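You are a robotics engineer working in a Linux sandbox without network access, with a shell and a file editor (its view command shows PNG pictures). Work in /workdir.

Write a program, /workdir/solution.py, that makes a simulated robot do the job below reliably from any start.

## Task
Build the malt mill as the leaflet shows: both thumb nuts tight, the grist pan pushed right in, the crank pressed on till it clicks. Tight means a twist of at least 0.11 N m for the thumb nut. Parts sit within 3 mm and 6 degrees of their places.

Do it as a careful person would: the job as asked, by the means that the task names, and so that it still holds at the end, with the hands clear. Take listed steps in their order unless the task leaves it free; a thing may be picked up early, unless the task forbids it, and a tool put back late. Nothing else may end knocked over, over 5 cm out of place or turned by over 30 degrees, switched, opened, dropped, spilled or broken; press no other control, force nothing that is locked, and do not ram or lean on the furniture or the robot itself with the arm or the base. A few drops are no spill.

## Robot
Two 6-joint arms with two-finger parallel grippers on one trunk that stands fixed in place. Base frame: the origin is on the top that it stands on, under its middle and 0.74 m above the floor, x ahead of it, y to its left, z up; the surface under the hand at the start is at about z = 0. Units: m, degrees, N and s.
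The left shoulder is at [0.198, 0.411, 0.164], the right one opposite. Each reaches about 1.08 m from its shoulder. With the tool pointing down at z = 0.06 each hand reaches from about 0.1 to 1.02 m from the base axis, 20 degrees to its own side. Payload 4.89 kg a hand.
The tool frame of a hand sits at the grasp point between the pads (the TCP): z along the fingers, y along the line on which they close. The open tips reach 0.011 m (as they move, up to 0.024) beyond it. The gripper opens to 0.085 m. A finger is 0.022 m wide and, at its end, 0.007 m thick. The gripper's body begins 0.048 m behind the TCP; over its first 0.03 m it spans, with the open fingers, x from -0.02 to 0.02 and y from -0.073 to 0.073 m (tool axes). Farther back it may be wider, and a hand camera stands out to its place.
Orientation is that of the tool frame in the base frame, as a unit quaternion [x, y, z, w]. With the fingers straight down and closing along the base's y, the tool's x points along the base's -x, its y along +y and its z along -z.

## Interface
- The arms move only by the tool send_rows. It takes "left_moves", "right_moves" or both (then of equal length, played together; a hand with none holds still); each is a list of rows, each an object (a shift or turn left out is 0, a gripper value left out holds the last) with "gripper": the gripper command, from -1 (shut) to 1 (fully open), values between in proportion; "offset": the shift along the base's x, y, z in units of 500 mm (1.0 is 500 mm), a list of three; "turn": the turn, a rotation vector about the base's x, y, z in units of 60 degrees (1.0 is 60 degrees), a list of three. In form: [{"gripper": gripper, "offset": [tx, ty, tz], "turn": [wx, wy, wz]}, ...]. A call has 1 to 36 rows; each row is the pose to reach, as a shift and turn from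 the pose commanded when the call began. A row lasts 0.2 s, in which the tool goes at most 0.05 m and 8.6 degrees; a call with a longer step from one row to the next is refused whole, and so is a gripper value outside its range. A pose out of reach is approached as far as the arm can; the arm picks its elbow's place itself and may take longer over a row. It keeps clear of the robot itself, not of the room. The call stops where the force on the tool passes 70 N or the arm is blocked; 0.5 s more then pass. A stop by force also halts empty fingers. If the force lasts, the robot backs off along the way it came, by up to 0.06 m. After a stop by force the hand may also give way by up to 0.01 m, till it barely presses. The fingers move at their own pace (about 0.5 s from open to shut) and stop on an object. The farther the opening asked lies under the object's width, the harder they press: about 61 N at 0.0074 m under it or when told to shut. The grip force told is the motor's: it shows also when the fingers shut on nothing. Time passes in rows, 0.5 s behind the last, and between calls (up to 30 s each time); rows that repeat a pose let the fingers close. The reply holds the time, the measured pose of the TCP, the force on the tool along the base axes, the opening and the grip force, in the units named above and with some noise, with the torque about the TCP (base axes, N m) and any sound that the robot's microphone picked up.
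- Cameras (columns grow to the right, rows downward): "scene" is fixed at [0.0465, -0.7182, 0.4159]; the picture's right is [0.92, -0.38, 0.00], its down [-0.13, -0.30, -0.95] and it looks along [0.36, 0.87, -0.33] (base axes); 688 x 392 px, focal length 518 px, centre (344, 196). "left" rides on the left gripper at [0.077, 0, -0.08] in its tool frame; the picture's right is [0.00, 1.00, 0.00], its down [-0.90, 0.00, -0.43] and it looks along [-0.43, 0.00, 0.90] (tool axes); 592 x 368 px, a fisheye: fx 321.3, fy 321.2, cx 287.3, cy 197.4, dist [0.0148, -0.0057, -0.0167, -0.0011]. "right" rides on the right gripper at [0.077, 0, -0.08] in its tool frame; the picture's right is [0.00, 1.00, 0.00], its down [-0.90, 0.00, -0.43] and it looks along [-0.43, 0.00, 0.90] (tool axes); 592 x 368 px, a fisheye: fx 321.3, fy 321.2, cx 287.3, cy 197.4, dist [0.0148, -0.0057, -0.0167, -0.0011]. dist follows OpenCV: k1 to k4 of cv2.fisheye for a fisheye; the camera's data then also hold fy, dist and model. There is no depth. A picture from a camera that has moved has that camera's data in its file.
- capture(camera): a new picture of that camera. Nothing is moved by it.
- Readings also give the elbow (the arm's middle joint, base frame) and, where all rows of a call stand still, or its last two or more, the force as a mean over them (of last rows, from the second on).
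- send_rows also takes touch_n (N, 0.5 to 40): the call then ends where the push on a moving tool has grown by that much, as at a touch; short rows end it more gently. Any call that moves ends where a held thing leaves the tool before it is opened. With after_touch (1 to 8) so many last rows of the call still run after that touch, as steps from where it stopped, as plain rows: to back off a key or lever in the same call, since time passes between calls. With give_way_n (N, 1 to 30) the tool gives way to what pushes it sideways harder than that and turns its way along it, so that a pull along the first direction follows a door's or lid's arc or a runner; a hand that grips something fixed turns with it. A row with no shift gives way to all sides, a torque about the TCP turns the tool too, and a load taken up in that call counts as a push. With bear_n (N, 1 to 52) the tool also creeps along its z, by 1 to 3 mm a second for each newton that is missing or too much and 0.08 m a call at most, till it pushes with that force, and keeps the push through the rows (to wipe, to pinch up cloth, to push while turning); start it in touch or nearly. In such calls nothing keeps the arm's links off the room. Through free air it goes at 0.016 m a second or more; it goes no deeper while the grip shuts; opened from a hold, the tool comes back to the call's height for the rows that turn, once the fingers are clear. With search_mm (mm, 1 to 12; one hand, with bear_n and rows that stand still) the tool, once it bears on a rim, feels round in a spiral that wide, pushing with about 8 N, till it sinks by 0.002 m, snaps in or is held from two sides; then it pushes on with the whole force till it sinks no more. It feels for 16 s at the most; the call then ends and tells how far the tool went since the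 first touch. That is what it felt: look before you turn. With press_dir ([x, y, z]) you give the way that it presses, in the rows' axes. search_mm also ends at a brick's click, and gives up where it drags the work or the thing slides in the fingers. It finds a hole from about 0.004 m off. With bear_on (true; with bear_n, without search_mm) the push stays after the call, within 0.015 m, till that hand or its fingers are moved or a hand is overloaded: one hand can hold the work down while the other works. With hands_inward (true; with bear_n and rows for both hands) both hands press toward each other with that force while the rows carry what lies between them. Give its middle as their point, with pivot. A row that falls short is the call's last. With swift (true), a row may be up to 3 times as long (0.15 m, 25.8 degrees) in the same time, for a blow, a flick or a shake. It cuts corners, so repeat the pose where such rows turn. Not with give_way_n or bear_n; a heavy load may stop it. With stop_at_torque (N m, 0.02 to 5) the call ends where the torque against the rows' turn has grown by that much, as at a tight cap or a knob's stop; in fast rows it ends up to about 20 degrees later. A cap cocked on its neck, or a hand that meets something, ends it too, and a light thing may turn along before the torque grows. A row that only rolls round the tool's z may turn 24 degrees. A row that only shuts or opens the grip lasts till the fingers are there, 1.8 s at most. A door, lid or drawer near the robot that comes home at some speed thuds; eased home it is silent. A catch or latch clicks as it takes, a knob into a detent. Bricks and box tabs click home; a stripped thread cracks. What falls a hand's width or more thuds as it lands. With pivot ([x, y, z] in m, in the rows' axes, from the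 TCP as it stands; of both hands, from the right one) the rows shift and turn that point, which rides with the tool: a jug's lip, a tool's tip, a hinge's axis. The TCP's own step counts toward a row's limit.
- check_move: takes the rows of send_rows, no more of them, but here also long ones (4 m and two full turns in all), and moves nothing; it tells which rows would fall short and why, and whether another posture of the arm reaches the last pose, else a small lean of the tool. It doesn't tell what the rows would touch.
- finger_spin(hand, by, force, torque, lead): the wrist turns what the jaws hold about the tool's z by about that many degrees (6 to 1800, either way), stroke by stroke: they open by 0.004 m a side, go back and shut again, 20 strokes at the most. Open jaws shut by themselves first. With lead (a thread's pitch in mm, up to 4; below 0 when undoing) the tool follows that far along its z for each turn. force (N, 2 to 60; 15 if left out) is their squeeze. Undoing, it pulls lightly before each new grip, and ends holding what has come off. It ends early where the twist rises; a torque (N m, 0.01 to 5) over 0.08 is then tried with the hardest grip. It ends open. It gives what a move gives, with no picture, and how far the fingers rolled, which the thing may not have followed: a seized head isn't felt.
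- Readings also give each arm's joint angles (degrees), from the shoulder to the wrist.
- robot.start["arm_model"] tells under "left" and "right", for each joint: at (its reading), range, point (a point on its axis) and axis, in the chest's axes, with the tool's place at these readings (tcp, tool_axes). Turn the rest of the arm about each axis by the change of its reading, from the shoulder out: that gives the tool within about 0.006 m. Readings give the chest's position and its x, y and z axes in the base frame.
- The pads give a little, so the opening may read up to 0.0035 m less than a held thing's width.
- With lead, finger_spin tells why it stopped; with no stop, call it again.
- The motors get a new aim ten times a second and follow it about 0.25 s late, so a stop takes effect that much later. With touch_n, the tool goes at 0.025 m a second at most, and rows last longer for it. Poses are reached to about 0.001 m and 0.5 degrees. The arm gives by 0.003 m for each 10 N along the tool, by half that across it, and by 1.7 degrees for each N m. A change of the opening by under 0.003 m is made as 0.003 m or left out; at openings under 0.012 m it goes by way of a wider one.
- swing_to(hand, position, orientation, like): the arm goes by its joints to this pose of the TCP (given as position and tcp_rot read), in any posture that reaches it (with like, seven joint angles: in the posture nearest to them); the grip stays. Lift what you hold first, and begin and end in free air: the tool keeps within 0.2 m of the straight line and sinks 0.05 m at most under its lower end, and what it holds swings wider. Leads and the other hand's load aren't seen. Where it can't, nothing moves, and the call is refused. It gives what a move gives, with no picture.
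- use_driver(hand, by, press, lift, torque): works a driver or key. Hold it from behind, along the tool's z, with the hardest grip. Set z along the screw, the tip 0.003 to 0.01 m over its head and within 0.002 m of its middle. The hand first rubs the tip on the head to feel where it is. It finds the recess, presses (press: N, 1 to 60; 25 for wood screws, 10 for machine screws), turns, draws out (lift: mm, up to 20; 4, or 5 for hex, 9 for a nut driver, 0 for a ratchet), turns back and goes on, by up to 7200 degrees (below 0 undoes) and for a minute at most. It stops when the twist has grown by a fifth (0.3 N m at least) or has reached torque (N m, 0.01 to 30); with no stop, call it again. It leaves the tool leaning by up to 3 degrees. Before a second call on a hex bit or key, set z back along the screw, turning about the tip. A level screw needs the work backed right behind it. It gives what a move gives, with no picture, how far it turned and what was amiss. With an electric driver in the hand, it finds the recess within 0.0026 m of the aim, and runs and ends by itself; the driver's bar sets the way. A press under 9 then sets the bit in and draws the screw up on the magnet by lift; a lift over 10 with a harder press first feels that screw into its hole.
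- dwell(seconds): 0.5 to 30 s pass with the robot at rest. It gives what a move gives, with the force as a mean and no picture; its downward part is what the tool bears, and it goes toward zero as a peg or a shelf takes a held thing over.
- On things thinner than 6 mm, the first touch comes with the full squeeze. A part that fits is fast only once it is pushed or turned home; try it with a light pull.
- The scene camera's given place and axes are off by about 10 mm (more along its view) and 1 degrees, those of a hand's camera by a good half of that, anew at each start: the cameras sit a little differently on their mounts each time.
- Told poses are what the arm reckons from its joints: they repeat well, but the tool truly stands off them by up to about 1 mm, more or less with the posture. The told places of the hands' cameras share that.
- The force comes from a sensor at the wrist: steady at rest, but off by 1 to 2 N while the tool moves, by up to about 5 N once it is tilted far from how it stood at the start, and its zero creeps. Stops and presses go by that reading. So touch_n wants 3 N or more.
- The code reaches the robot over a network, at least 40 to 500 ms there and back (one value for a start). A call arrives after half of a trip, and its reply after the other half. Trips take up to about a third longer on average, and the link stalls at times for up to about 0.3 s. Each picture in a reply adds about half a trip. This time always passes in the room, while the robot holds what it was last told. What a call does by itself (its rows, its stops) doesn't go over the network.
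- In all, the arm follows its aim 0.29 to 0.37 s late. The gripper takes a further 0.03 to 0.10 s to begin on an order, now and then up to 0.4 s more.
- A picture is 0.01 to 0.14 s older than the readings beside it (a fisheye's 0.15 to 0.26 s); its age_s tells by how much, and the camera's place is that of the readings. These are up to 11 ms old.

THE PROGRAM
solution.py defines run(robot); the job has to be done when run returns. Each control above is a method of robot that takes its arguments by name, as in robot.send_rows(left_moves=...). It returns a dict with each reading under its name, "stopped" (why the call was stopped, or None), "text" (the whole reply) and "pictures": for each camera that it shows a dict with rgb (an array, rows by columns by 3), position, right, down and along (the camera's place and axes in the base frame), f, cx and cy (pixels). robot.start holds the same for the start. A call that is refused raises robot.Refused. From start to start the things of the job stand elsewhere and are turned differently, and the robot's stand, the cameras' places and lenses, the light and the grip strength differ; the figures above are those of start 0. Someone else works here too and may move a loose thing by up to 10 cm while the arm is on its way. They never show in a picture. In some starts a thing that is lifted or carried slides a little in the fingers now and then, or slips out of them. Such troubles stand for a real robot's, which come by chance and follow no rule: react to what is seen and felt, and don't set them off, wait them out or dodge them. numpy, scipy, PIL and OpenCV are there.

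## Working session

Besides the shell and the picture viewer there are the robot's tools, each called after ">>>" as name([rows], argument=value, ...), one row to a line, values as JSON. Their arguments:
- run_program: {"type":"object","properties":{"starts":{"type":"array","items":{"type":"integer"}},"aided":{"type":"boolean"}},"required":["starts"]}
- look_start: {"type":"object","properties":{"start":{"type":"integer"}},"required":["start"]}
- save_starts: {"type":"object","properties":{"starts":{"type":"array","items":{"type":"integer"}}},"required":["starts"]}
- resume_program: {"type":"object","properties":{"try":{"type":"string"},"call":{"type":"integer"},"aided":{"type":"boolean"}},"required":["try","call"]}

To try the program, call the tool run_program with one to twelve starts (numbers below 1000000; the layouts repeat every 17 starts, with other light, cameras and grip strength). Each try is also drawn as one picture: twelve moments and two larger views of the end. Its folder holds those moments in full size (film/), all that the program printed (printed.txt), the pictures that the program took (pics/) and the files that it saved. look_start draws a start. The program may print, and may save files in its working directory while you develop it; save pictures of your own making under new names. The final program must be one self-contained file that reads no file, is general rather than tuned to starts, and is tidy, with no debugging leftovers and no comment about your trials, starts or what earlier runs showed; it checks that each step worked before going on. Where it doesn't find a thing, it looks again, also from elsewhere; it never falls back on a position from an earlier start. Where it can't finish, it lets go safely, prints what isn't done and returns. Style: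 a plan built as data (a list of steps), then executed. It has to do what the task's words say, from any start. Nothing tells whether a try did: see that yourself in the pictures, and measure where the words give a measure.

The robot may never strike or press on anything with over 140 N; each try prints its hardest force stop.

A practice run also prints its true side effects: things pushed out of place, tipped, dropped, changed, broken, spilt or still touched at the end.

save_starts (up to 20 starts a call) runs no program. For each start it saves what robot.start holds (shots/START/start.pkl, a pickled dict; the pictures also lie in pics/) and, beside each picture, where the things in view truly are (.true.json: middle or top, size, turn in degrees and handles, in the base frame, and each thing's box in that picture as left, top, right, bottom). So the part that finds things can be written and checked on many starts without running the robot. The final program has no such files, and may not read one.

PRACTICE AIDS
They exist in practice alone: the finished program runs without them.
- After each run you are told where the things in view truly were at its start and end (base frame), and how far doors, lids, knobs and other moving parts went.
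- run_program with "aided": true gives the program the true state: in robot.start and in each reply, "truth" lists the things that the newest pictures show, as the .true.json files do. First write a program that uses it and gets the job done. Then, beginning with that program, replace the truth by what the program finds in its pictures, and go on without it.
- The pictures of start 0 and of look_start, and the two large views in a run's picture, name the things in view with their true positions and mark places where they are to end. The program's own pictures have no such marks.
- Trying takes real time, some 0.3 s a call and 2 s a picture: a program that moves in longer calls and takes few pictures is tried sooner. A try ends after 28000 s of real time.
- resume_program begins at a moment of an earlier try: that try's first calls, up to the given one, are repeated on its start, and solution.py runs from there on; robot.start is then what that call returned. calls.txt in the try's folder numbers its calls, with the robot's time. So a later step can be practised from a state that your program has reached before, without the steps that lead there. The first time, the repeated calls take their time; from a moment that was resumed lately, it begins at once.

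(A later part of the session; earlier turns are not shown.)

View /workdir/v/lay0.png

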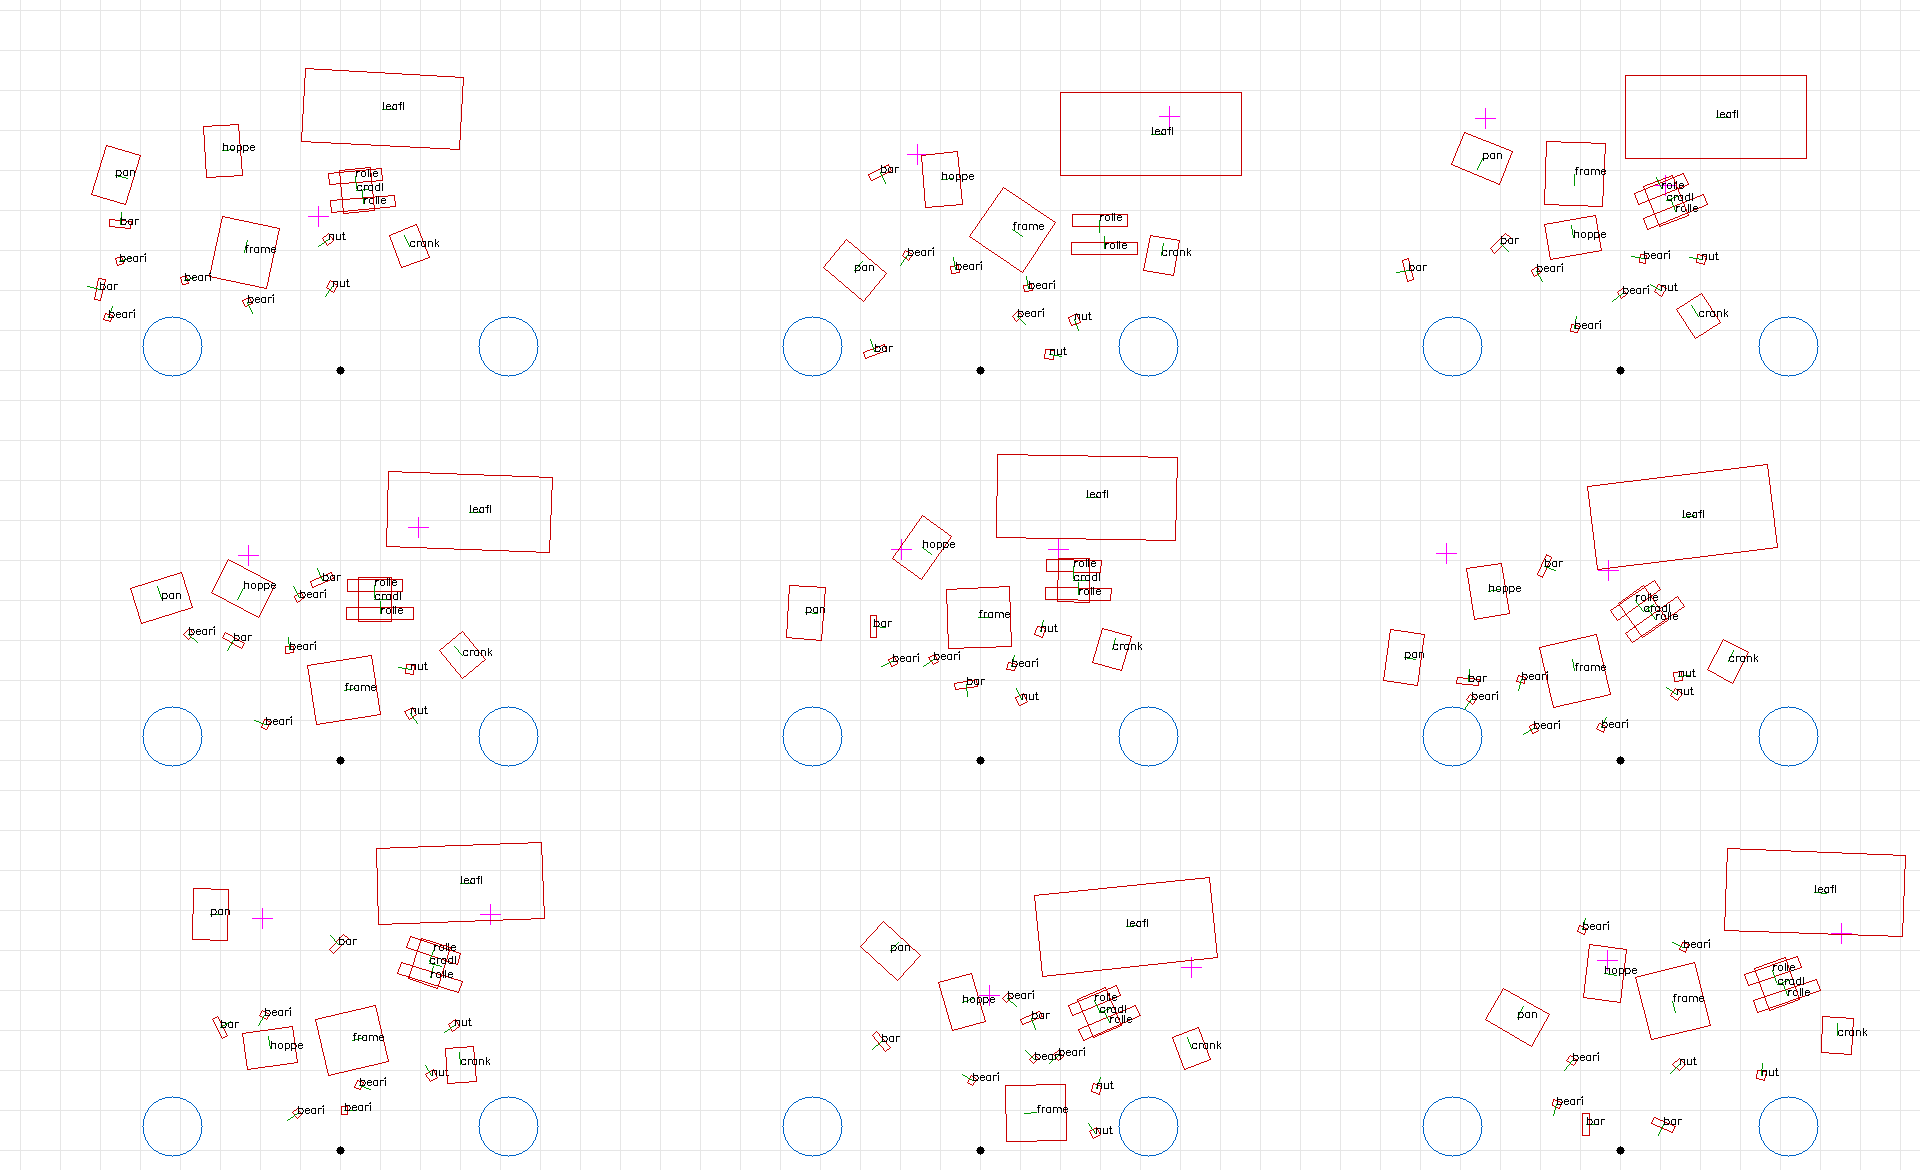

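View /workdir/v/lay1.png

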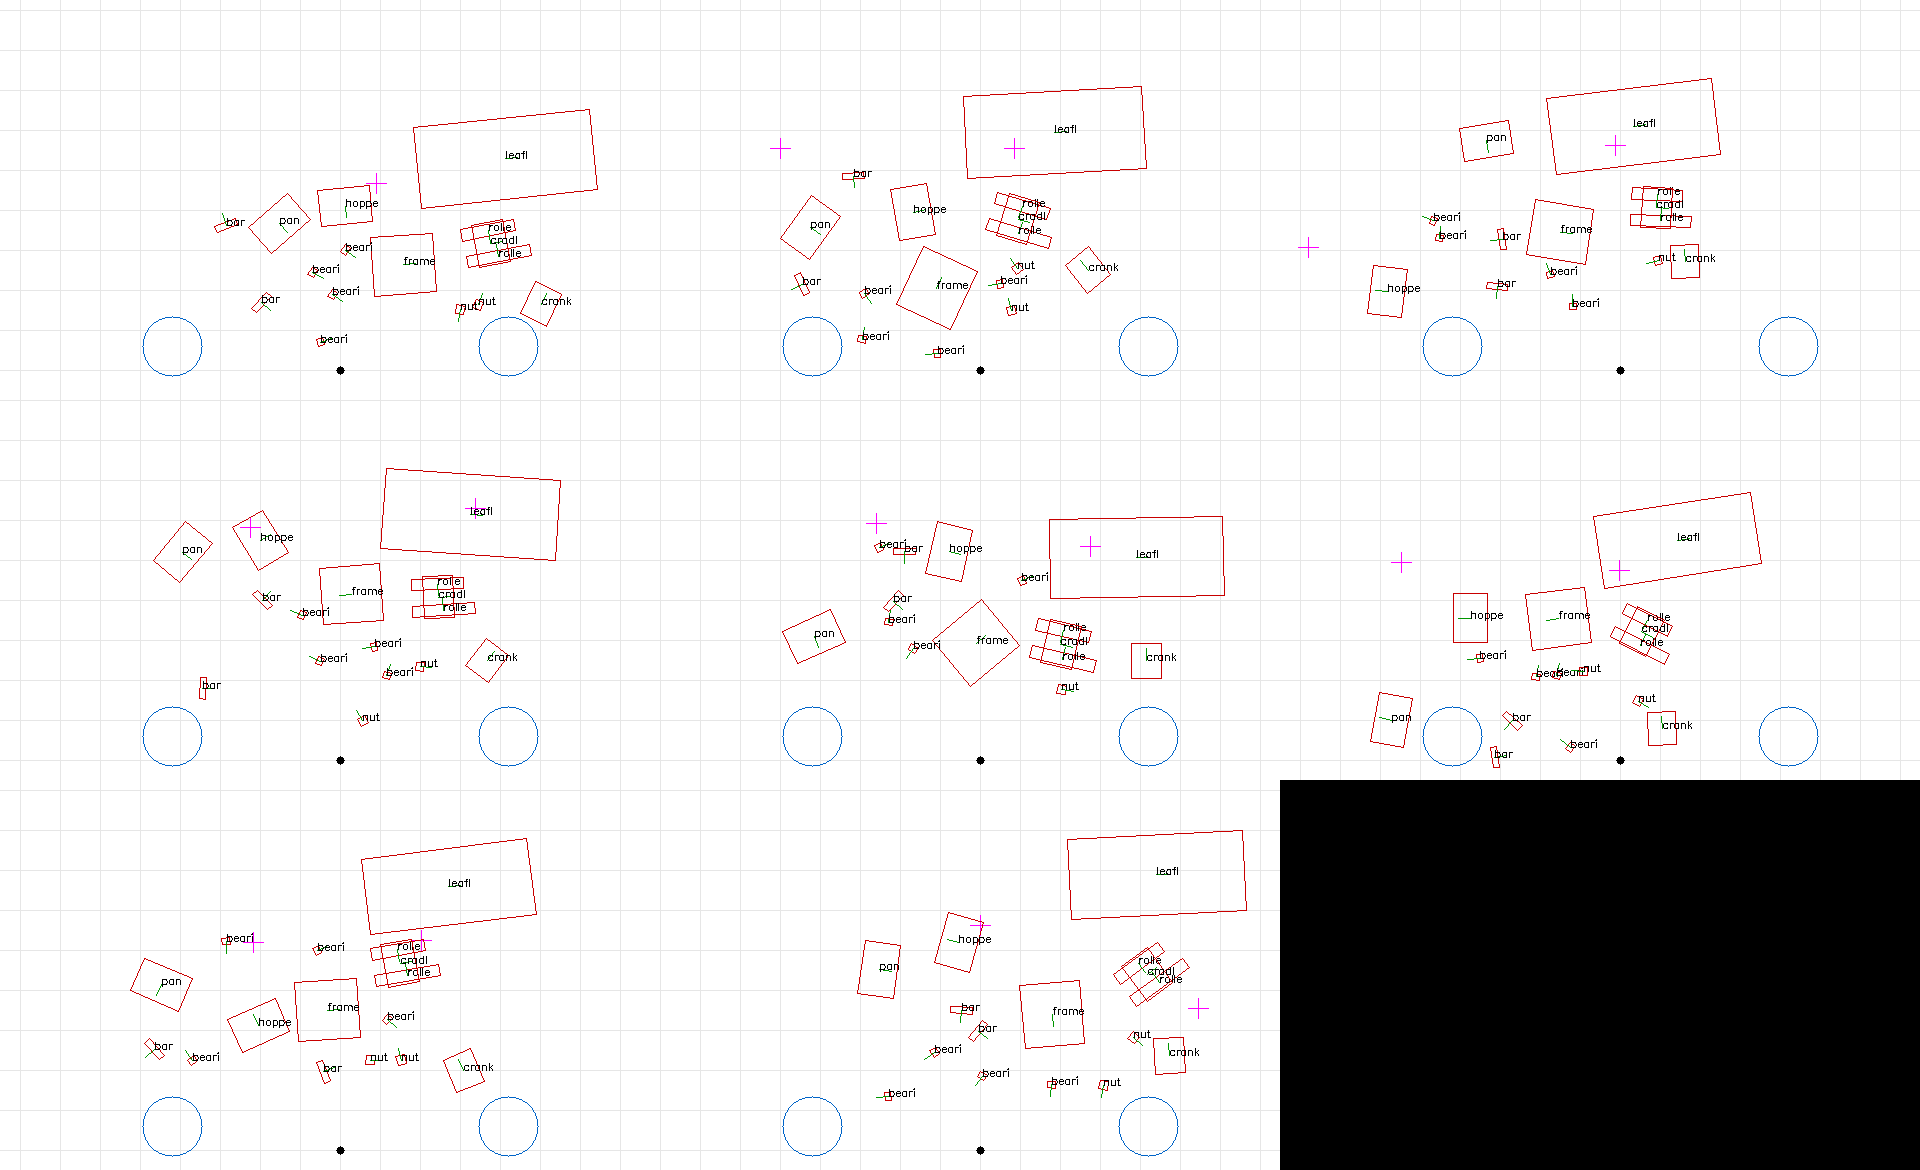

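```bash
cd /workdir; python3 - <<'E'
import pickle,numpy as np
for i in range(17):
    d=pickle.load(open(f'shots/{i}/start.pkl','rb'))
    m=d['arm_model']
    print(i,d['chest position'],m['left']['point'][0],m['right']['point'][0],d['left_joint angles'],d['right_joint angles'],np.array(d['chest axes']).round(3)[0], d['pictures']['left']['f'],d['pictures']['left']['cx'],d['pictures']['right']['cx'],d['pictures']['scene']['f'])
E
cat > lib0.py <<'E'
import numpy as np, cv2, pickle
from scipy.spatial.transform import Rotation as Rot
def unit(v):
    v=np.asarray(v,float); return v/np.linalg.norm(v)
CAMP=np.array([0.077,0,-0.08])
CAMR=np.array([[0,1,0],[-0.902,0,-0.4317],[-0.4317,0,0.902]]).T
def down(yaw):
    return Rot.from_euler('z',yaw,degrees=True).as_matrix()@np.diag([-1.,1,-1])
def view_pose(target,along,dist,up=(0,0,1)):
    z=unit(along); x=unit(np.cross(z,up)); y=np.cross(z,x)
    Rc=np.stack([x,y,z],1); R=Rc@CAMR.T
    R=Rot.from_matrix(R).as_matrix()
    return np.asarray(target)-z*dist-R@CAMP,R
class Bot:
    def __init__(s,robot):
        s.r=robot; s.last=robot.start; s.log=[]
        s.cmd={h:s.meas(h) for h in('left','right')}
    def meas(s,h):
        return np.array(s.last[h+'_position']),Rot.from_quat(s.last[h+'_tcp_rot']).as_matrix()
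    def take(s,rep):
        s.last={**s.last,**rep}; return rep
    def move(s,h,p=None,R=None,grip=None,step=0.045,astep=8.,hold=0,**kw):
        p0,R0=s.cmd[h]
        p=p0 if p is None else np.asarray(p,float); R=R0 if R is None else R
        rv=Rot.from_matrix(R@R0.T).as_rotvec(degrees=True)
        n=max(1,int(np.ceil(max(np.linalg.norm(p-p0)/step,np.linalg.norm(rv)/astep))))
        done=0
        while done<n:
            k=min(36-hold,n-done)
            rows=[{'offset':list((p-p0)*(i+1)/n/0.5),'turn':list(rv*(i+1)/n/60)} for i in range(k)]
            rows+= [dict(rows[-1]) for _ in range(hold)]
            if grip is not None:
                for r in rows:r['gripper']=float(grip)
            rep=s.take(s.r.send_rows(**{h+'_moves':rows},**kw))
            done+=k
            if rep['stopped']:
                print('STOP',rep['stopped']); s.cmd[h]=s.meas(h); return rep
        s.cmd[h]=(p,R); return rep
    def swing(s,h,p,R,**kw):
        rep=s.take(s.r.swing_to(hand=h,position=list(map(float,p)),orientation=list(Rot.from_matrix(R).as_quat()),**kw))
        s.cmd[h]=s.meas(h); return rep
    def snap(s,c,tag=''):
        rep=s.r.capture(camera=c); pic=rep['pictures'][c]
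        s.log.append(dict(tag=tag,cam=c,pic=pic,truth=rep.get('truth'),rep={k:v for k,v in rep.items() if k not in('pictures','truth')}))
        return pic
    def save(s,name='log.pkl'):
        pickle.dump(s.log,open(name,'wb'))
E
cat > ex1.py <<'E'
def run(robot):
    b=Bot(robot)
    T={t['name']:t for t in robot.start['truth']} if isinstance(robot.start['truth'],list) else None
    print(robot.start['truth'] if T is None else T.keys())
    L=T['leaflet']; c=np.array(L['centre']); a=np.radians(L['yaw'])
    u=np.array([np.cos(a),np.sin(a),0]); n=np.cross([0,0,1],u)
    print(u,n)
    lean=np.radians(35)
    upv=n*np.sin(lean)+np.array([0,0,np.cos(lean)]); nor=n*np.cos(lean)-np.array([0,0,np.sin(lean)])
    p,R=view_pose(c,nor,0.33)
    rep=b.move('right',p,R); print(rep['text']); print(rep.keys(), rep['pictures'].keys())
    b.snap('right','leaf')
    print(b.log[-1]['rep'])
    for v in (0.07,0.0,-0.075):
        for w in (-0.14,-0.047,0.047,0.14):
            al=nor if v>-0.05 else unit(nor+[0,0,-0.35])
            p,R=view_pose(c+u*w+upv*(v-0.01),al,0.16)
            b.move('right',p,R); b.snap('right','leaf')
    b.save()
E
cat lib0.py ex1.py > solution.py
```

```text
0 [-0.0, 0.0, 0.1642] [0.06, 0.42, 0.0] [0.06, -0.42, 0.0] [-86.2, 2.4, 0.0, 90.5, 92.9, 90.0, -86.2] [42.1, 9.1, 0.0, 79.1, 88.2, 90.0, 42.2] [1. 0. 0.] 321.3 287.3 287.3 518.1
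1 [0.0001, -0.0, 0.1642] [0.06, 0.42, 0.0] [0.06, -0.42, 0.0] [14.7, 6.3, 0.0, 95.2, 101.4, 90.0, 14.7] [-18.7, 9.5, 0.0, 86.2, 95.7, 90.0, -18.7] [1. 0. 0.] 321.3 287.3 287.3 436.3
2 [-0.0002, 0.0, 0.1639] [0.06, 0.42, 0.0] [0.06, -0.42, 0.0] [-5.1, 9.4, 0.0, 88.0, 97.4, 90.0, -5.1] [22.0, -0.6, 0.0, 87.2, 86.5, 90.0, 22.0] [1. 0. 0.] 321.3 287.3 287.3 350.3
3 [-0.0001, -0.0001, 0.164] [0.06, 0.42, 0.0] [0.06, -0.42, 0.0] [7.1, -2.7, 0.0, 91.7, 89.2, 90.0, 7.1] [9.6, 7.9, 0.0, 80.2, 88.2, 90.0, 9.6] [1. 0. 0.] 321.3 287.3 287.3 487.0
4 [-0.0001, -0.0001, 0.1639] [0.06, 0.42, 0.0] [0.06, -0.42, 0.0] [10.7, 1.6, 0.0, 96.8, 98.4, 90.0, 10.7] [10.7, 1.0, 0.0, 91.7, 92.7, 90.0, 10.7] [ 1. -0.  0.] 321.3 287.3 287.3 490.9
5 [-0.0001, 0.0002, 0.164] [0.06, 0.42, 0.0] [0.06, -0.42, 0.0] [-18.9, -7.6, 0.0, 97.1, 89.5, 90.0, -18.8] [34.7, 14.4, 0.0, 79.5, 93.8, 90.0, 34.8] [1. 0. 0.] 321.3 287.3 287.3 398.3
6 [-0.0001, 0.0, 0.164] [0.06, 0.42, 0.0] [0.06, -0.42, 0.0] [10.0, 7.8, 0.0, 82.2, 90.0, 90.0, 9.9] [-9.8, 2.8, 0.0, 88.5, 91.3, 90.0, -9.8] [1. 0. 0.] 321.3 287.3 287.3 375.0
7 [0.0, -0.0, 0.1638] [0.06, 0.42, 0.0] [0.06, -0.42, 0.0] [39.4, 5.8, 0.0, 82.6, 88.3, 90.0, 39.4] [-34.3, -13.9, 0.0, 110.0, 96.1, 90.0, -34.3] [1. 0. 0.] 321.3 287.3 287.3 459.9
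8 [-0.0001, 0.0, 0.164] [0.06, 0.42, 0.0] [0.06, -0.42, 0.0] [29.6, 8.4, 0.0, 88.4, 96.9, 90.0, 29.6] [-31.1, -1.1, 0.0, 97.5, 96.3, 90.0, -31.1] [1. 0. 0.] 321.3 287.3 287.3 350.4
9 [-0.0001, 0.0001, 0.1639] [0.06, 0.42, 0.0] [0.06, -0.42, 0.0] [39.7, 20.8, 0.0, 77.2, 98.0, 90.0, 39.7] [-73.5, -10.6, 0.0, 101.6, 90.9, 90.1, -73.5] [1. 0. 0.] 321.3 287.3 287.3 280.3
10 [0.0001, -0.0, 0.164] [0.06, 0.42, 0.0] [0.06, -0.42, 0.0] [-24.6, -1.5, 0.0, 89.9, 88.4, 90.0, -24.6] [21.1, 12.2, 0.0, 77.8, 90.0, 90.0, 21.1] [1. 0. 0.] 321.3 287.3 287.3 423.0
11 [0.0001, -0.0, 0.1641] [0.06, 0.42, 0.0] [0.06, -0.42, 0.0] [-73.6, -10.8, 0.0, 100.0, 89.2, 90.0, -73.6] [29.1, 21.5, 0.0, 68.8, 90.3, 90.0, 29.1] [1. 0. 0.] 321.3 287.3 287.3 494.6
12 [-0.0001, -0.0001, 0.1641] [0.06, 0.42, 0.0] [0.06, -0.42, 0.0] [6.8, 6.6, 0.0, 83.8, 90.3, 90.0, 6.8] [-5.3, 9.4, 0.0, 86.7, 96.1, 90.0, -5.3] [1. 0. 0.] 321.3 287.3 287.3 442.2
13 [-0.0002, -0.0001, 0.164] [0.06, 0.42, 0.0] [0.06, -0.42, 0.0] [3.0, 6.6, 0.0, 89.4, 95.9, 90.0, 2.7] [1.3, -2.1, 0.0, 91.8, 89.7, 90.0, 1.3] [1. 0. 0.] 321.3 287.3 287.3 431.1
14 [-0.0, -0.0001, 0.164] [0.06, 0.42, 0.0] [0.06, -0.42, 0.0] [-33.5, -8.0, 0.0, 99.5, 91.5, 90.0, -33.5] [32.4, 11.8, 0.0, 85.0, 96.8, 90.0, 32.4] [1. 0. 0.] 321.3 287.3 287.3 538.5
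15 [0.0001, 0.0001, 0.1638] [0.06, 0.42, 0.0] [0.06, -0.42, 0.0] [8.6, -1.0, 0.0, 94.3, 93.3, 90.0, 8.6] [9.6, 0.1, 0.0, 93.6, 93.7, 89.8, 9.7] [1. 0. 0.] 321.3 287.3 287.3 538.5
16 [-0.0, -0.0, 0.164] [0.06, 0.42, 0.0] [0.06, -0.42, 0.0] [28.3, 20.6, 0.0, 70.8, 91.3, 90.0, 28.3] [-47.7, -28.2, 0.0, 116.6, 88.4, 90.1, -47.7] [1. 0. 0.] 321.3 287.3 287.3 538.5
```

>>> run_program(starts=[4], aided=true)

```text
start 4: the program ran to its end; ended at 34 s after 26 calls; force stops 0; side effects: none; picture: runs/002_start4/film.png
truly, at the start (base frame, m): mill frame middle [0.356, 0.003, 0.055], turned -88.0 degrees; bronze bearing middle [0.251, 0.116, 0.007], turned 123.0 degrees; bronze bearing middle [0.246, 0.218, 0.007], turned 114.0 degrees; bronze bearing middle [0.233, -0.079, 0.007], turned -13.0 degrees; drive roller middle [0.414, -0.246, 0.011], turned -1.0 degrees; idle roller middle [0.484, -0.234, 0.011], turned 179.0 degrees; keeper bar middle [0.188, 0.035, 0.001], turned -171.0 degrees; keeper bar middle [0.333, 0.266, 0.001], turned -91.0 degrees; malt hopper middle [0.531, 0.145, 0.042], turned -125.0 degrees; grist pan middle [0.368, 0.436, 0.011], turned -94.0 degrees; thumb nut middle [0.151, -0.103, -0.001], turned 25.0 degrees; thumb nut middle [0.321, -0.15, -0.001], turned -18.0 degrees; mill crank middle [0.276, -0.33, 0.001], turned -16.0 degrees; leaflet middle [0.656, -0.267, 0.132], turned -91.0 degrees; roller cradle middle [0.449, -0.234, -0.004], turned -91.0 degrees
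truly, at the end (base frame, m): mill frame middle [0.356, 0.003, 0.055], turned -88.0 degrees; bronze bearing middle [0.251, 0.116, 0.007], turned 123.0 degrees; bronze bearing middle [0.246, 0.218, 0.007], turned 114.0 degrees; bronze bearing middle [0.233, -0.079, 0.007], turned -13.0 degrees; drive roller middle [0.414, -0.246, 0.011], turned -1.0 degrees; idle roller middle [0.484, -0.234, 0.011], turned 179.0 degrees; keeper bar middle [0.188, 0.035, 0.001], turned -171.0 degrees; keeper bar middle [0.333, 0.266, 0.001], turned -91.0 degrees; malt hopper middle [0.531, 0.145, 0.042], turned -125.0 degrees; grist pan middle [0.368, 0.436, 0.011], turned -94.0 degrees; thumb nut middle [0.151, -0.103, -0.001], turned 25.0 degrees; thumb nut middle [0.321, -0.15, -0.001], turned -18.0 degrees; mill crank middle [0.276, -0.33, 0.001], turned -16.0 degrees; leaflet middle [0.659, -0.267, 0.132], turned -91.0 degrees; roller cradle middle [0.449, -0.234, -0.004], turned -91.0 degrees
dict_keys(['mill frame', 'bronze bearing', 'drive roller', 'idle roller', 'keeper bar', 'malt hopper', 'grist pan', 'thumb nut', 'mill crank', 'leaflet', 'roller cradle'])
[-0.01745241 -0.9998477   0.        ] [ 0.9998477  -0.01745241  0.        ]
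t: 4.0
left_position: [0.5259, 0.1951, 0.2893]
left_tcp_rot: [0.0, 1.0, 0.0, 0.0]
left_contact_force: [-0.1, -0.1, 0.0]
left_ft_torque: [0.01, -0.02, 0.0]
left_finger_gap: 0.0853
left_gripper_force: 0.0
left_joint angles: [10.8, 1.6, 0.0, 96.8, 98.4, 90.0, 10.7]
left_elbow: [0.0699, 0.4108, 0.589]
right_position: [0.4782, -0.2394, 0.2661]
right_tcp_rot: [0.647, -0.529, 0.549, 0.006]
right_contact_force: [2.5, 0.5, 1.2]
right_ft_torque: [0.0, 0.31, -0.18]
right_finger_gap: 0.0853
right_gripper_force: 0.0
right_joint angles: [33.3, 3.8, 0.0, 132.0, 169.6, 151.5, -88.6]
right_elbow: [0.0799, -0.399, 0.5881]
right hand out of reach, approached as far as the arm can: row 16 (row 16: the arm would meet the robot's body; short by 0.007 m and 9.0 degrees)
right joints allow a turn about the tool's z of: [120.0, 0.0]
chest position: [-0.0001, -0.0001, 0.1639]
chest axes: [[1.0, 0.0, 0.0], [0.0, 1.0, 0.0], [0.0, 0.0, 1.0]]
dict_keys(['stopped', 'text', 't', 'left_position', 'left_tcp_rot', 'left_contact_force', 'left_ft_torque', 'left_finger_gap', 'left_gripper_force', 'left_joint angles', 'left_elbow', 'right_position', 'right_tcp_rot', 'right_contact_force', 'right_ft_torque', 'right_finger_gap', 'right_gripper_force', 'right_joint angles', 'right_elbow', 'right hand out of reach, approached as far as the arm can', "right joints allow a turn about the tool's z of", 'chest position', 'chest axes', 'truth', 'pictures']) dict_keys([])
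{'stopped': None, 'text': 'taken', 'taken': ''}
```

```bash
cd /workdir; ls runs/002_start4 runs/002_start4/pics; cat runs/002_start4/calls.txt | head -40
```

```text
runs/002_start4:
calls.txt
film
film.png
log.pkl
pics
printed.txt
solution.py

runs/002_start4/pics:
000_left.json
000_left.png
000_right.json
000_right.png
000_scene.json
000_scene.png
002_right.json
002_right.png
005_right.json
005_right.png
007_right.json
007_right.png
009_right.json
009_right.png
012_right.json
012_right.png
014_right.json
014_right.png
016_right.json
016_right.png
019_right.json
019_right.png
021_right.json
021_right.png
024_right.json
024_right.png
026_right.json
026_right.png
029_right.json
029_right.png
031_right.json
031_right.png
1 4.0 s send_rows
2 4.4 s capture
3 6.7 s send_rows
4 7.0 s capture
5 8.8 s send_rows
6 9.1 s capture
7 10.8 s send_rows
8 11.2 s capture
9 12.9 s send_rows
10 13.2 s capture
11 15.8 s send_rows
12 16.1 s capture
13 17.9 s send_rows
14 18.2 s capture
15 20.0 s send_rows
16 20.3 s capture
17 22.0 s send_rows
18 22.4 s capture
19 25.8 s send_rows
20 26.1 s capture
21 28.9 s send_rows
22 29.2 s capture
23 30.9 s send_rows
24 31.3 s capture
25 33.0 s send_rows
26 33.4 s capture
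```

View /workdir/runs/002_start4/film.png

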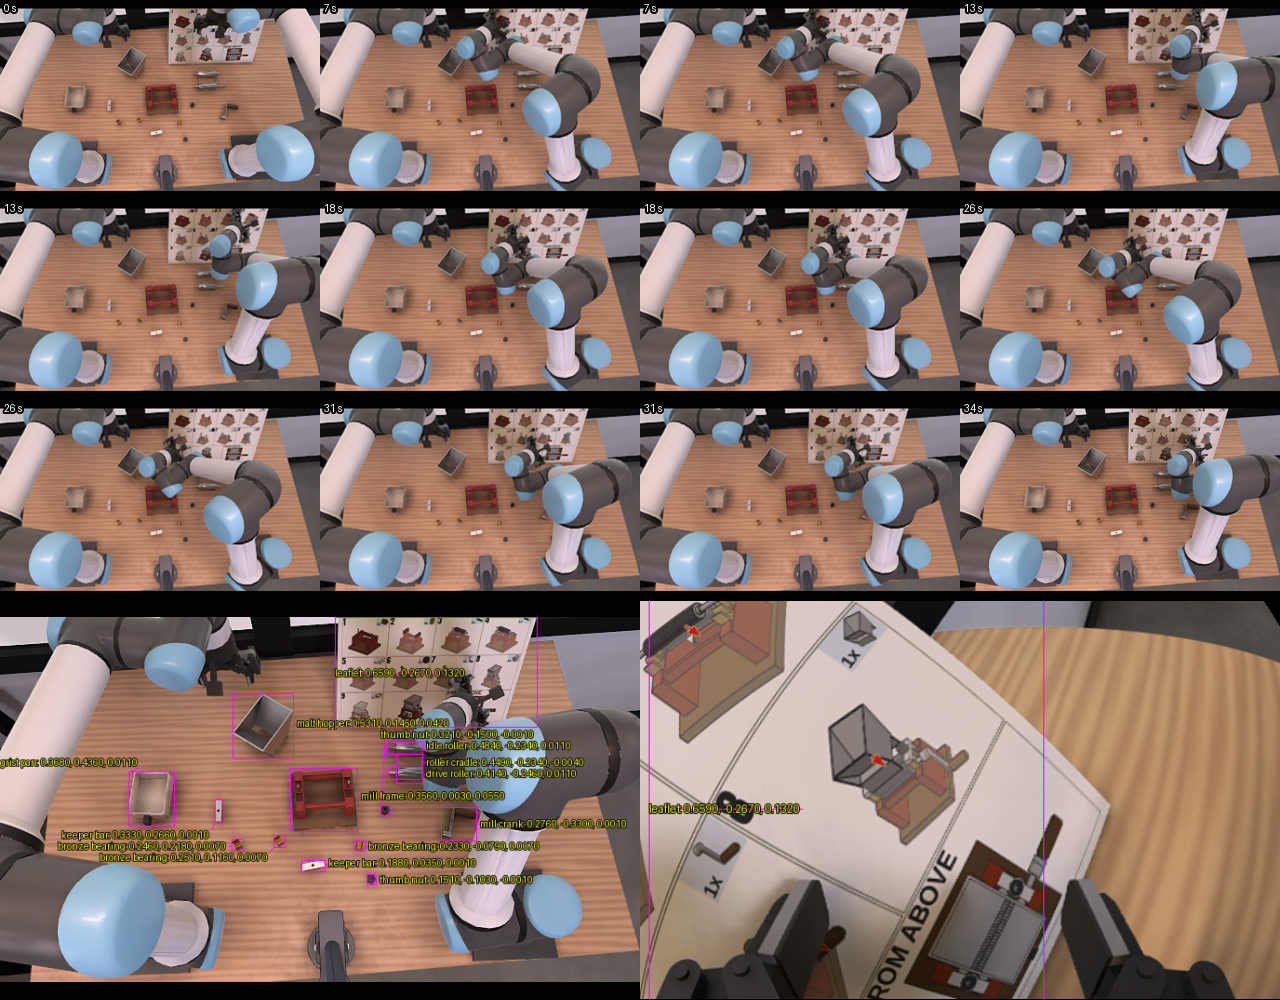

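```bash
cd /workdir; cat > tools.py <<'E'
import numpy as np, cv2, pickle, json
def project(pic,P):
    P=np.asarray(P,float); d=P-pic['position']
    x,y,z=d@pic['right'],d@pic['down'],d@pic['along']
    if 'dist' in pic:
        r=np.hypot(x,y)+1e-12; th=np.arctan2(r,z); k=pic['dist']; t2=th*th
        td=th*(1+t2*(k[0]+t2*(k[1]+t2*(k[2]+t2*k[3]))))
        return np.stack([pic['f']*td*x/r+pic['cx'],pic['fy']*td*y/r+pic['cy']],-1)
    return np.stack([pic['f']*x/z+pic['cx'],pic['f']*y/z+pic['cy']],-1)
def rays(pic,uv):
    uv=np.asarray(uv,float)
    x=(uv[...,0]-pic['cx'])/pic['f']; y=(uv[...,1]-pic['cy'])/pic.get('fy',pic['f'])
    if 'dist' in pic:
        td=np.hypot(x,y)+1e-12; th=td.copy(); k=pic['dist']
        for _ in range(12):
            t2=th*th; th=td/(1+t2*(k[0]+t2*(k[1]+t2*(k[2]+t2*k[3]))))
        s=np.sin(th)/td; v=np.stack([x*s,y*s,np.cos(th)],-1)
    else:
        v=np.stack([x,y,np.ones_like(x)],-1); v/=np.linalg.norm(v,axis=-1,keepdims=True)
    return v@np.stack([pic['right'],pic['down'],pic['along']])
def rect(pic,c,u,v,w,h,res):
    a=(np.arange(int(w/res))+.5)*res-w/2; b=(np.arange(int(h/res))+.5)*res-h/2
    P=np.asarray(c)+a[None,:,None]*np.asarray(u)+b[:,None,None]*np.asarray(v)
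    m=project(pic,P).astype(np.float32)
    return cv2.remap(pic['rgb'],m[...,0],m[...,1],cv2.INTER_CUBIC)
def wr(n,im): cv2.imwrite(n,np.ascontiguousarray(im[...,::-1]))
def tile(ims,n):
    ims=list(ims); H=max(i.shape[0] for i in ims); W=max(i.shape[1] for i in ims)
    ims=[np.pad(i,((0,H-i.shape[0]),(0,W-i.shape[1]),(0,0))) for i in ims]
    while len(ims)%n: ims.append(np.zeros_like(ims[0]))
    return np.vstack([np.hstack(ims[k:k+n]) for k in range(0,len(ims),n)])
E
python3 - <<'E'
from tools import *
L=pickle.load(open('runs/002_start4/log.pkl','rb'))
wr('v/a.png',tile([cv2.resize(l['pic']['rgb'],None,fx=.6,fy=.6,interpolation=cv2.INTER_AREA) for l in L],4))
E
```

```text
(no output)
```

View /workdir/v/a.png

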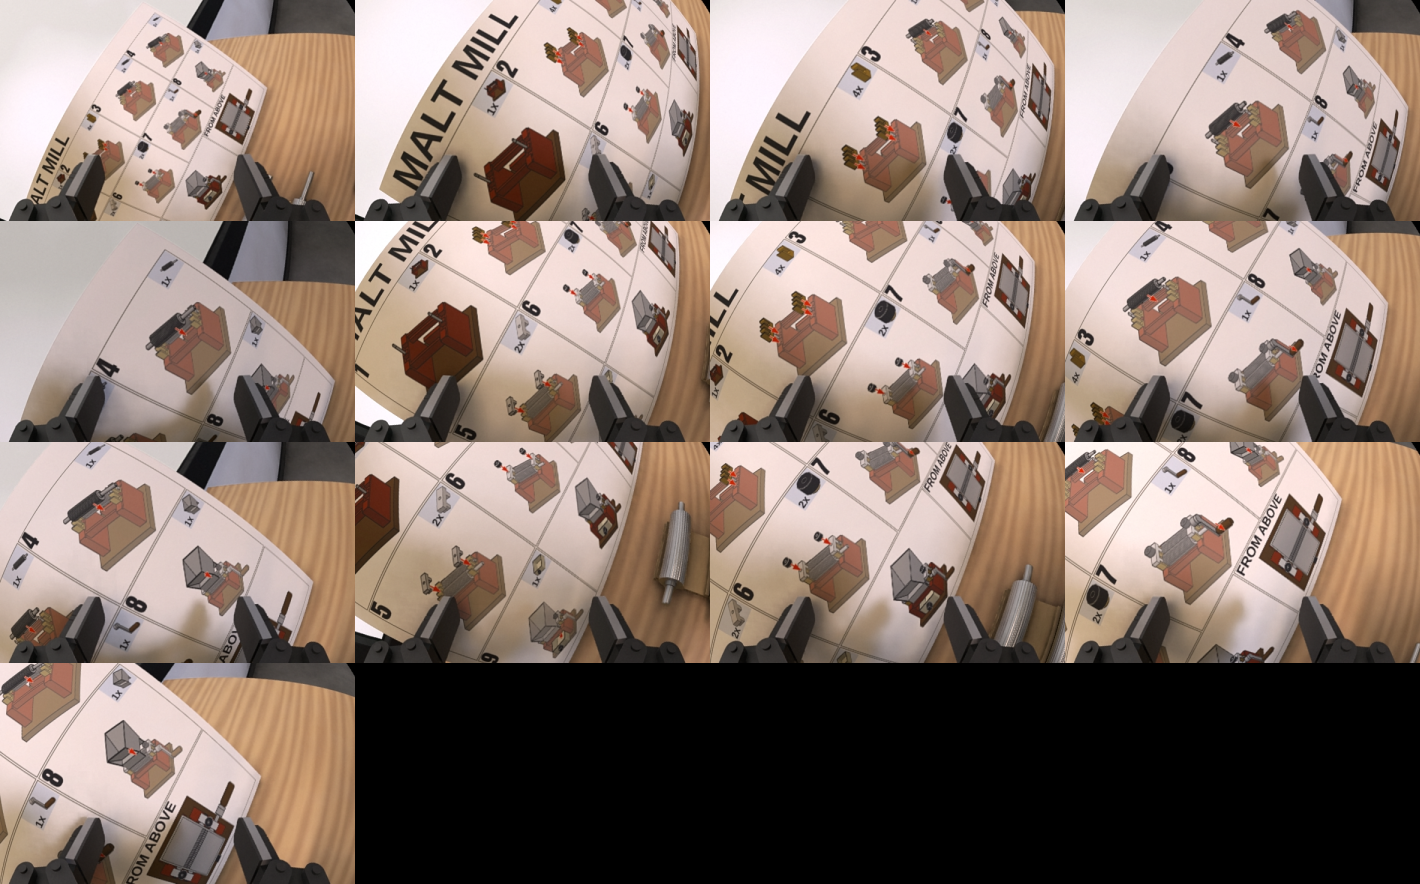

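```bash
cd /workdir; python3 - <<'E'
from tools import *
L=pickle.load(open('runs/002_start4/log.pkl','rb'))
c=np.array([0.656,-0.267,0.132]);a=np.radians(-91)
u=np.array([np.cos(a),np.sin(a),0]); n=np.cross([0,0,1],u)
lean=np.radians(35)
upv=n*np.sin(lean)+np.array([0,0,np.cos(lean)])
def pan(i,uv,s=110):
    pic=L[i]['pic']; r=rays(pic,uv); nor=np.cross(u,upv)
    d=((c-pic['position'])@nor)/(r@nor); P=pic['position']+r*d
    return rect(pic,P,u,-upv,d*s/321*1.6,d*s/321*1.6,d*s/321*1.6/520)
def q(i,x,y,s=110): return pan(i,[(x-355*(i%4))/.6,(y-221*(i//4))/.6],s)
ims=[q(5,440,345),q(2,890,158),q(3,1248,140),q(4,190,352),q(9,465,590),q(10,828,570),q(11,1195,552),q(12,140,755),q(9,555,628,80),q(10,922,588),q(11,1296,540),q(12,195,838)]
wr('v/a.png',tile(ims[:6],3));wr('v/b.png',tile(ims[6:],3))
E
```

```text
(no output)
```

View /workdir/v/a.png

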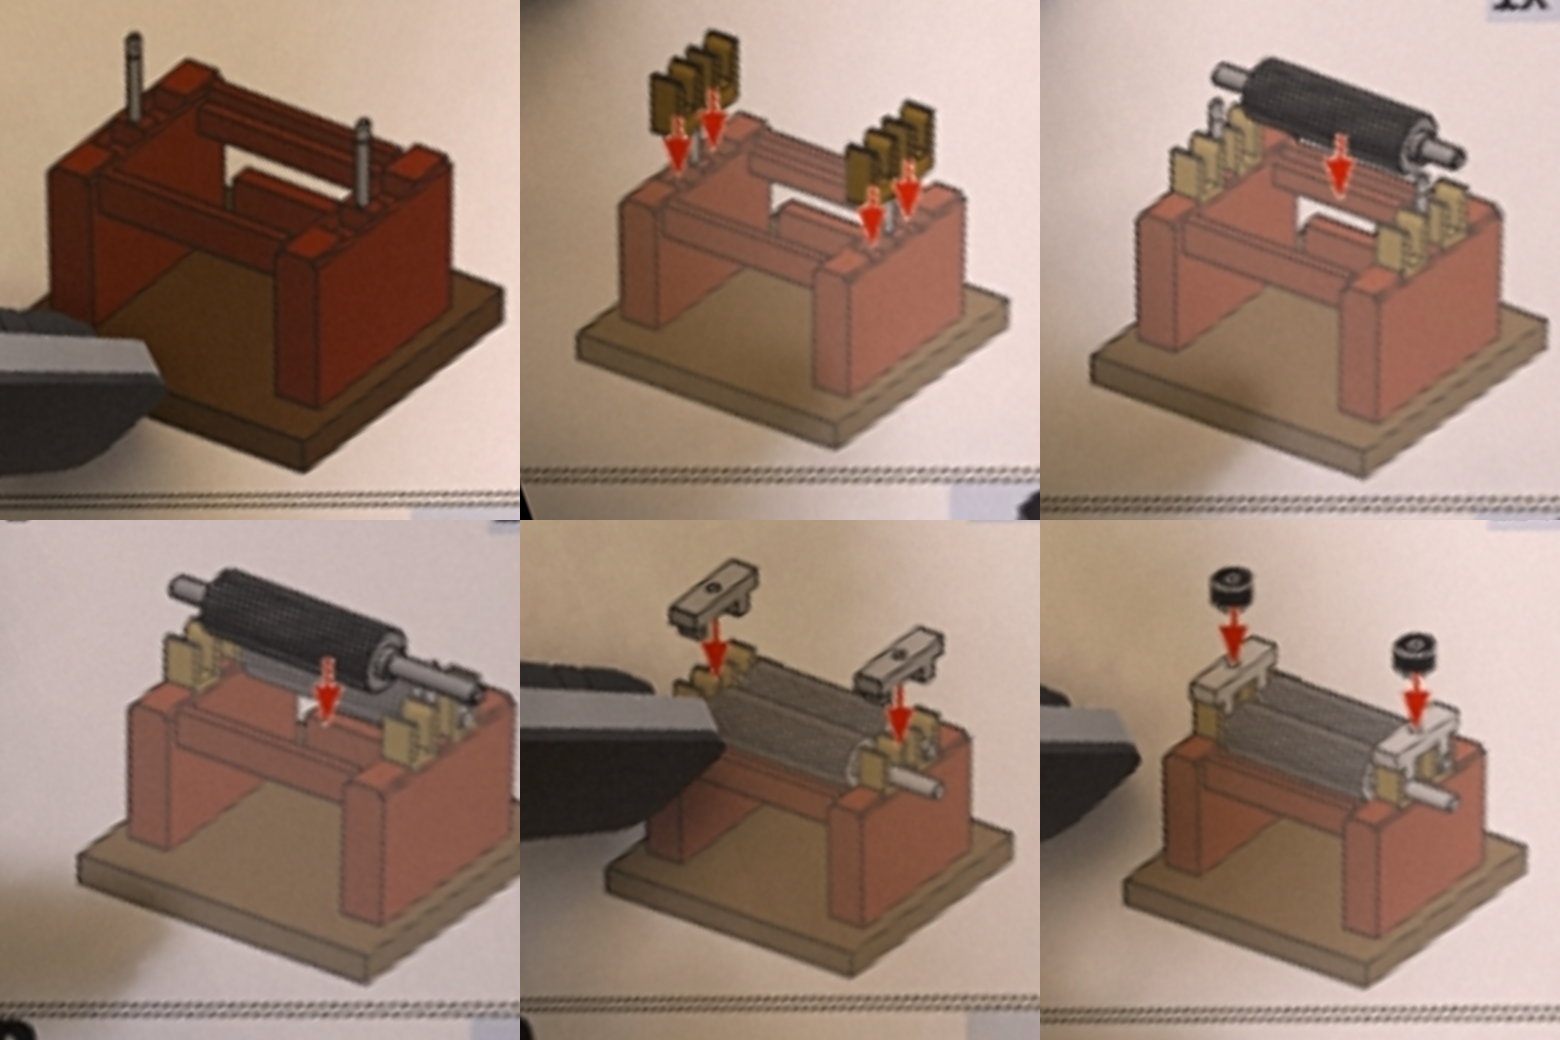

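View /workdir/v/b.png

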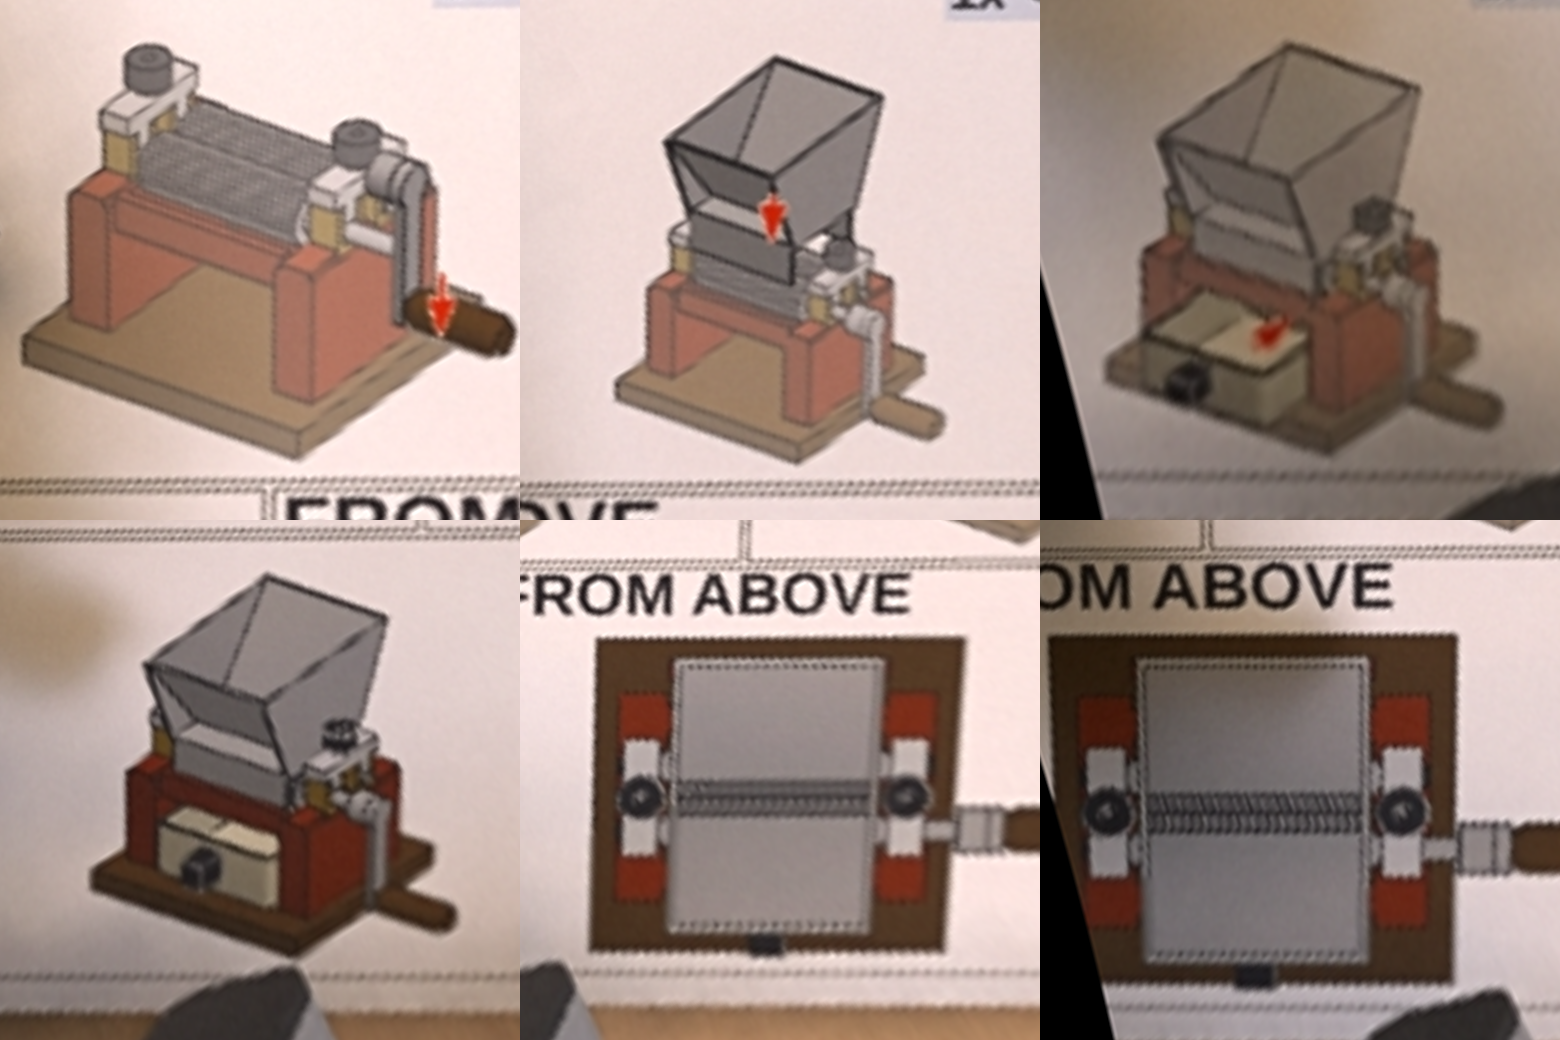

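```bash
cd /workdir
cat > ex2.py <<'E'
def orbit(b,h,c,name,yaws,dist,pitch=0):
    for y in yaws:
        R=down(y)
        if pitch: R=R@Rot.from_euler('y',pitch,degrees=True).as_matrix()
        al=R@CAMR[:,2]
        p=np.asarray(c)-al*dist-R@CAMP
        p0,R0=b.cmd[h]
        b.move(h,[p0[0],p0[1],max(p0[2],0.19)])
        y0=np.degrees(np.arctan2(-R0[1,0],-R0[0,0]))
        if abs(y-y0)>150: b.move(h,None,down((y+y0)/2))
        b.move(h,[p[0],p[1],max(p[2],0.19)],R)
        rep=b.move(h,p,R,hold=1)
        if 'out of reach' in rep['text']: print(name,y,rep['text'][-500:])
        b.snap(h,name)
def run(robot):
    b=Bot(robot)
    T={}
    for t in robot.start['truth']:
        print(t); T.setdefault(t['name'],[]).append(t)
    C=lambda n,i=0:np.array(T[n][i]['centre'])
    b.move('left',[0.4,0.55,0.3])
    b.move('right',[0.4,-0.2,0.3])
    f=C('mill frame')+[0,0,0.03]
    orbit(b,'right',f,'frame',[0,-45,-90,-130,45,90,135,180],0.2)
    orbit(b,'right',f,'frametop',[90,0],0.17,25)
    orbit(b,'right',f-[0,0,0.02],'frameside',[90],0.2,-25)
    orbit(b,'right',C('mill crank'),'crank',[0,-90,90,160],0.16)
    orbit(b,'right',C('thumb nut'),'nut',[90,0],0.14)
    orbit(b,'right',C('drive roller')+[0.03,0,0],'roller',[0,-80,90],0.17)
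    b.move('right',[0.4,-0.3,0.19]); b.move('right',[0.4,-0.4,0.3],down(0))
    orbit(b,'left',C('bronze bearing',1),'bearing',[123,33,-12,-57,-102],0.14)
    orbit(b,'left',C('keeper bar',1),'bar',[-90,-45,0],0.14)
    orbit(b,'left',C('keeper bar',1),'bar',[-90],0.15,-20)
    orbit(b,'left',C('grist pan'),'pan',[-90,0,90],0.18)
    orbit(b,'left',C('malt hopper')+[0,0,0.02],'hopper',[55,-35,-125],0.2)
    orbit(b,'left',C('malt hopper'),'hopper',[-35,-125],0.22,-25)
    b.save()
E
cat lib0.py ex2.py > solution.py
```

```text
(no output)
```

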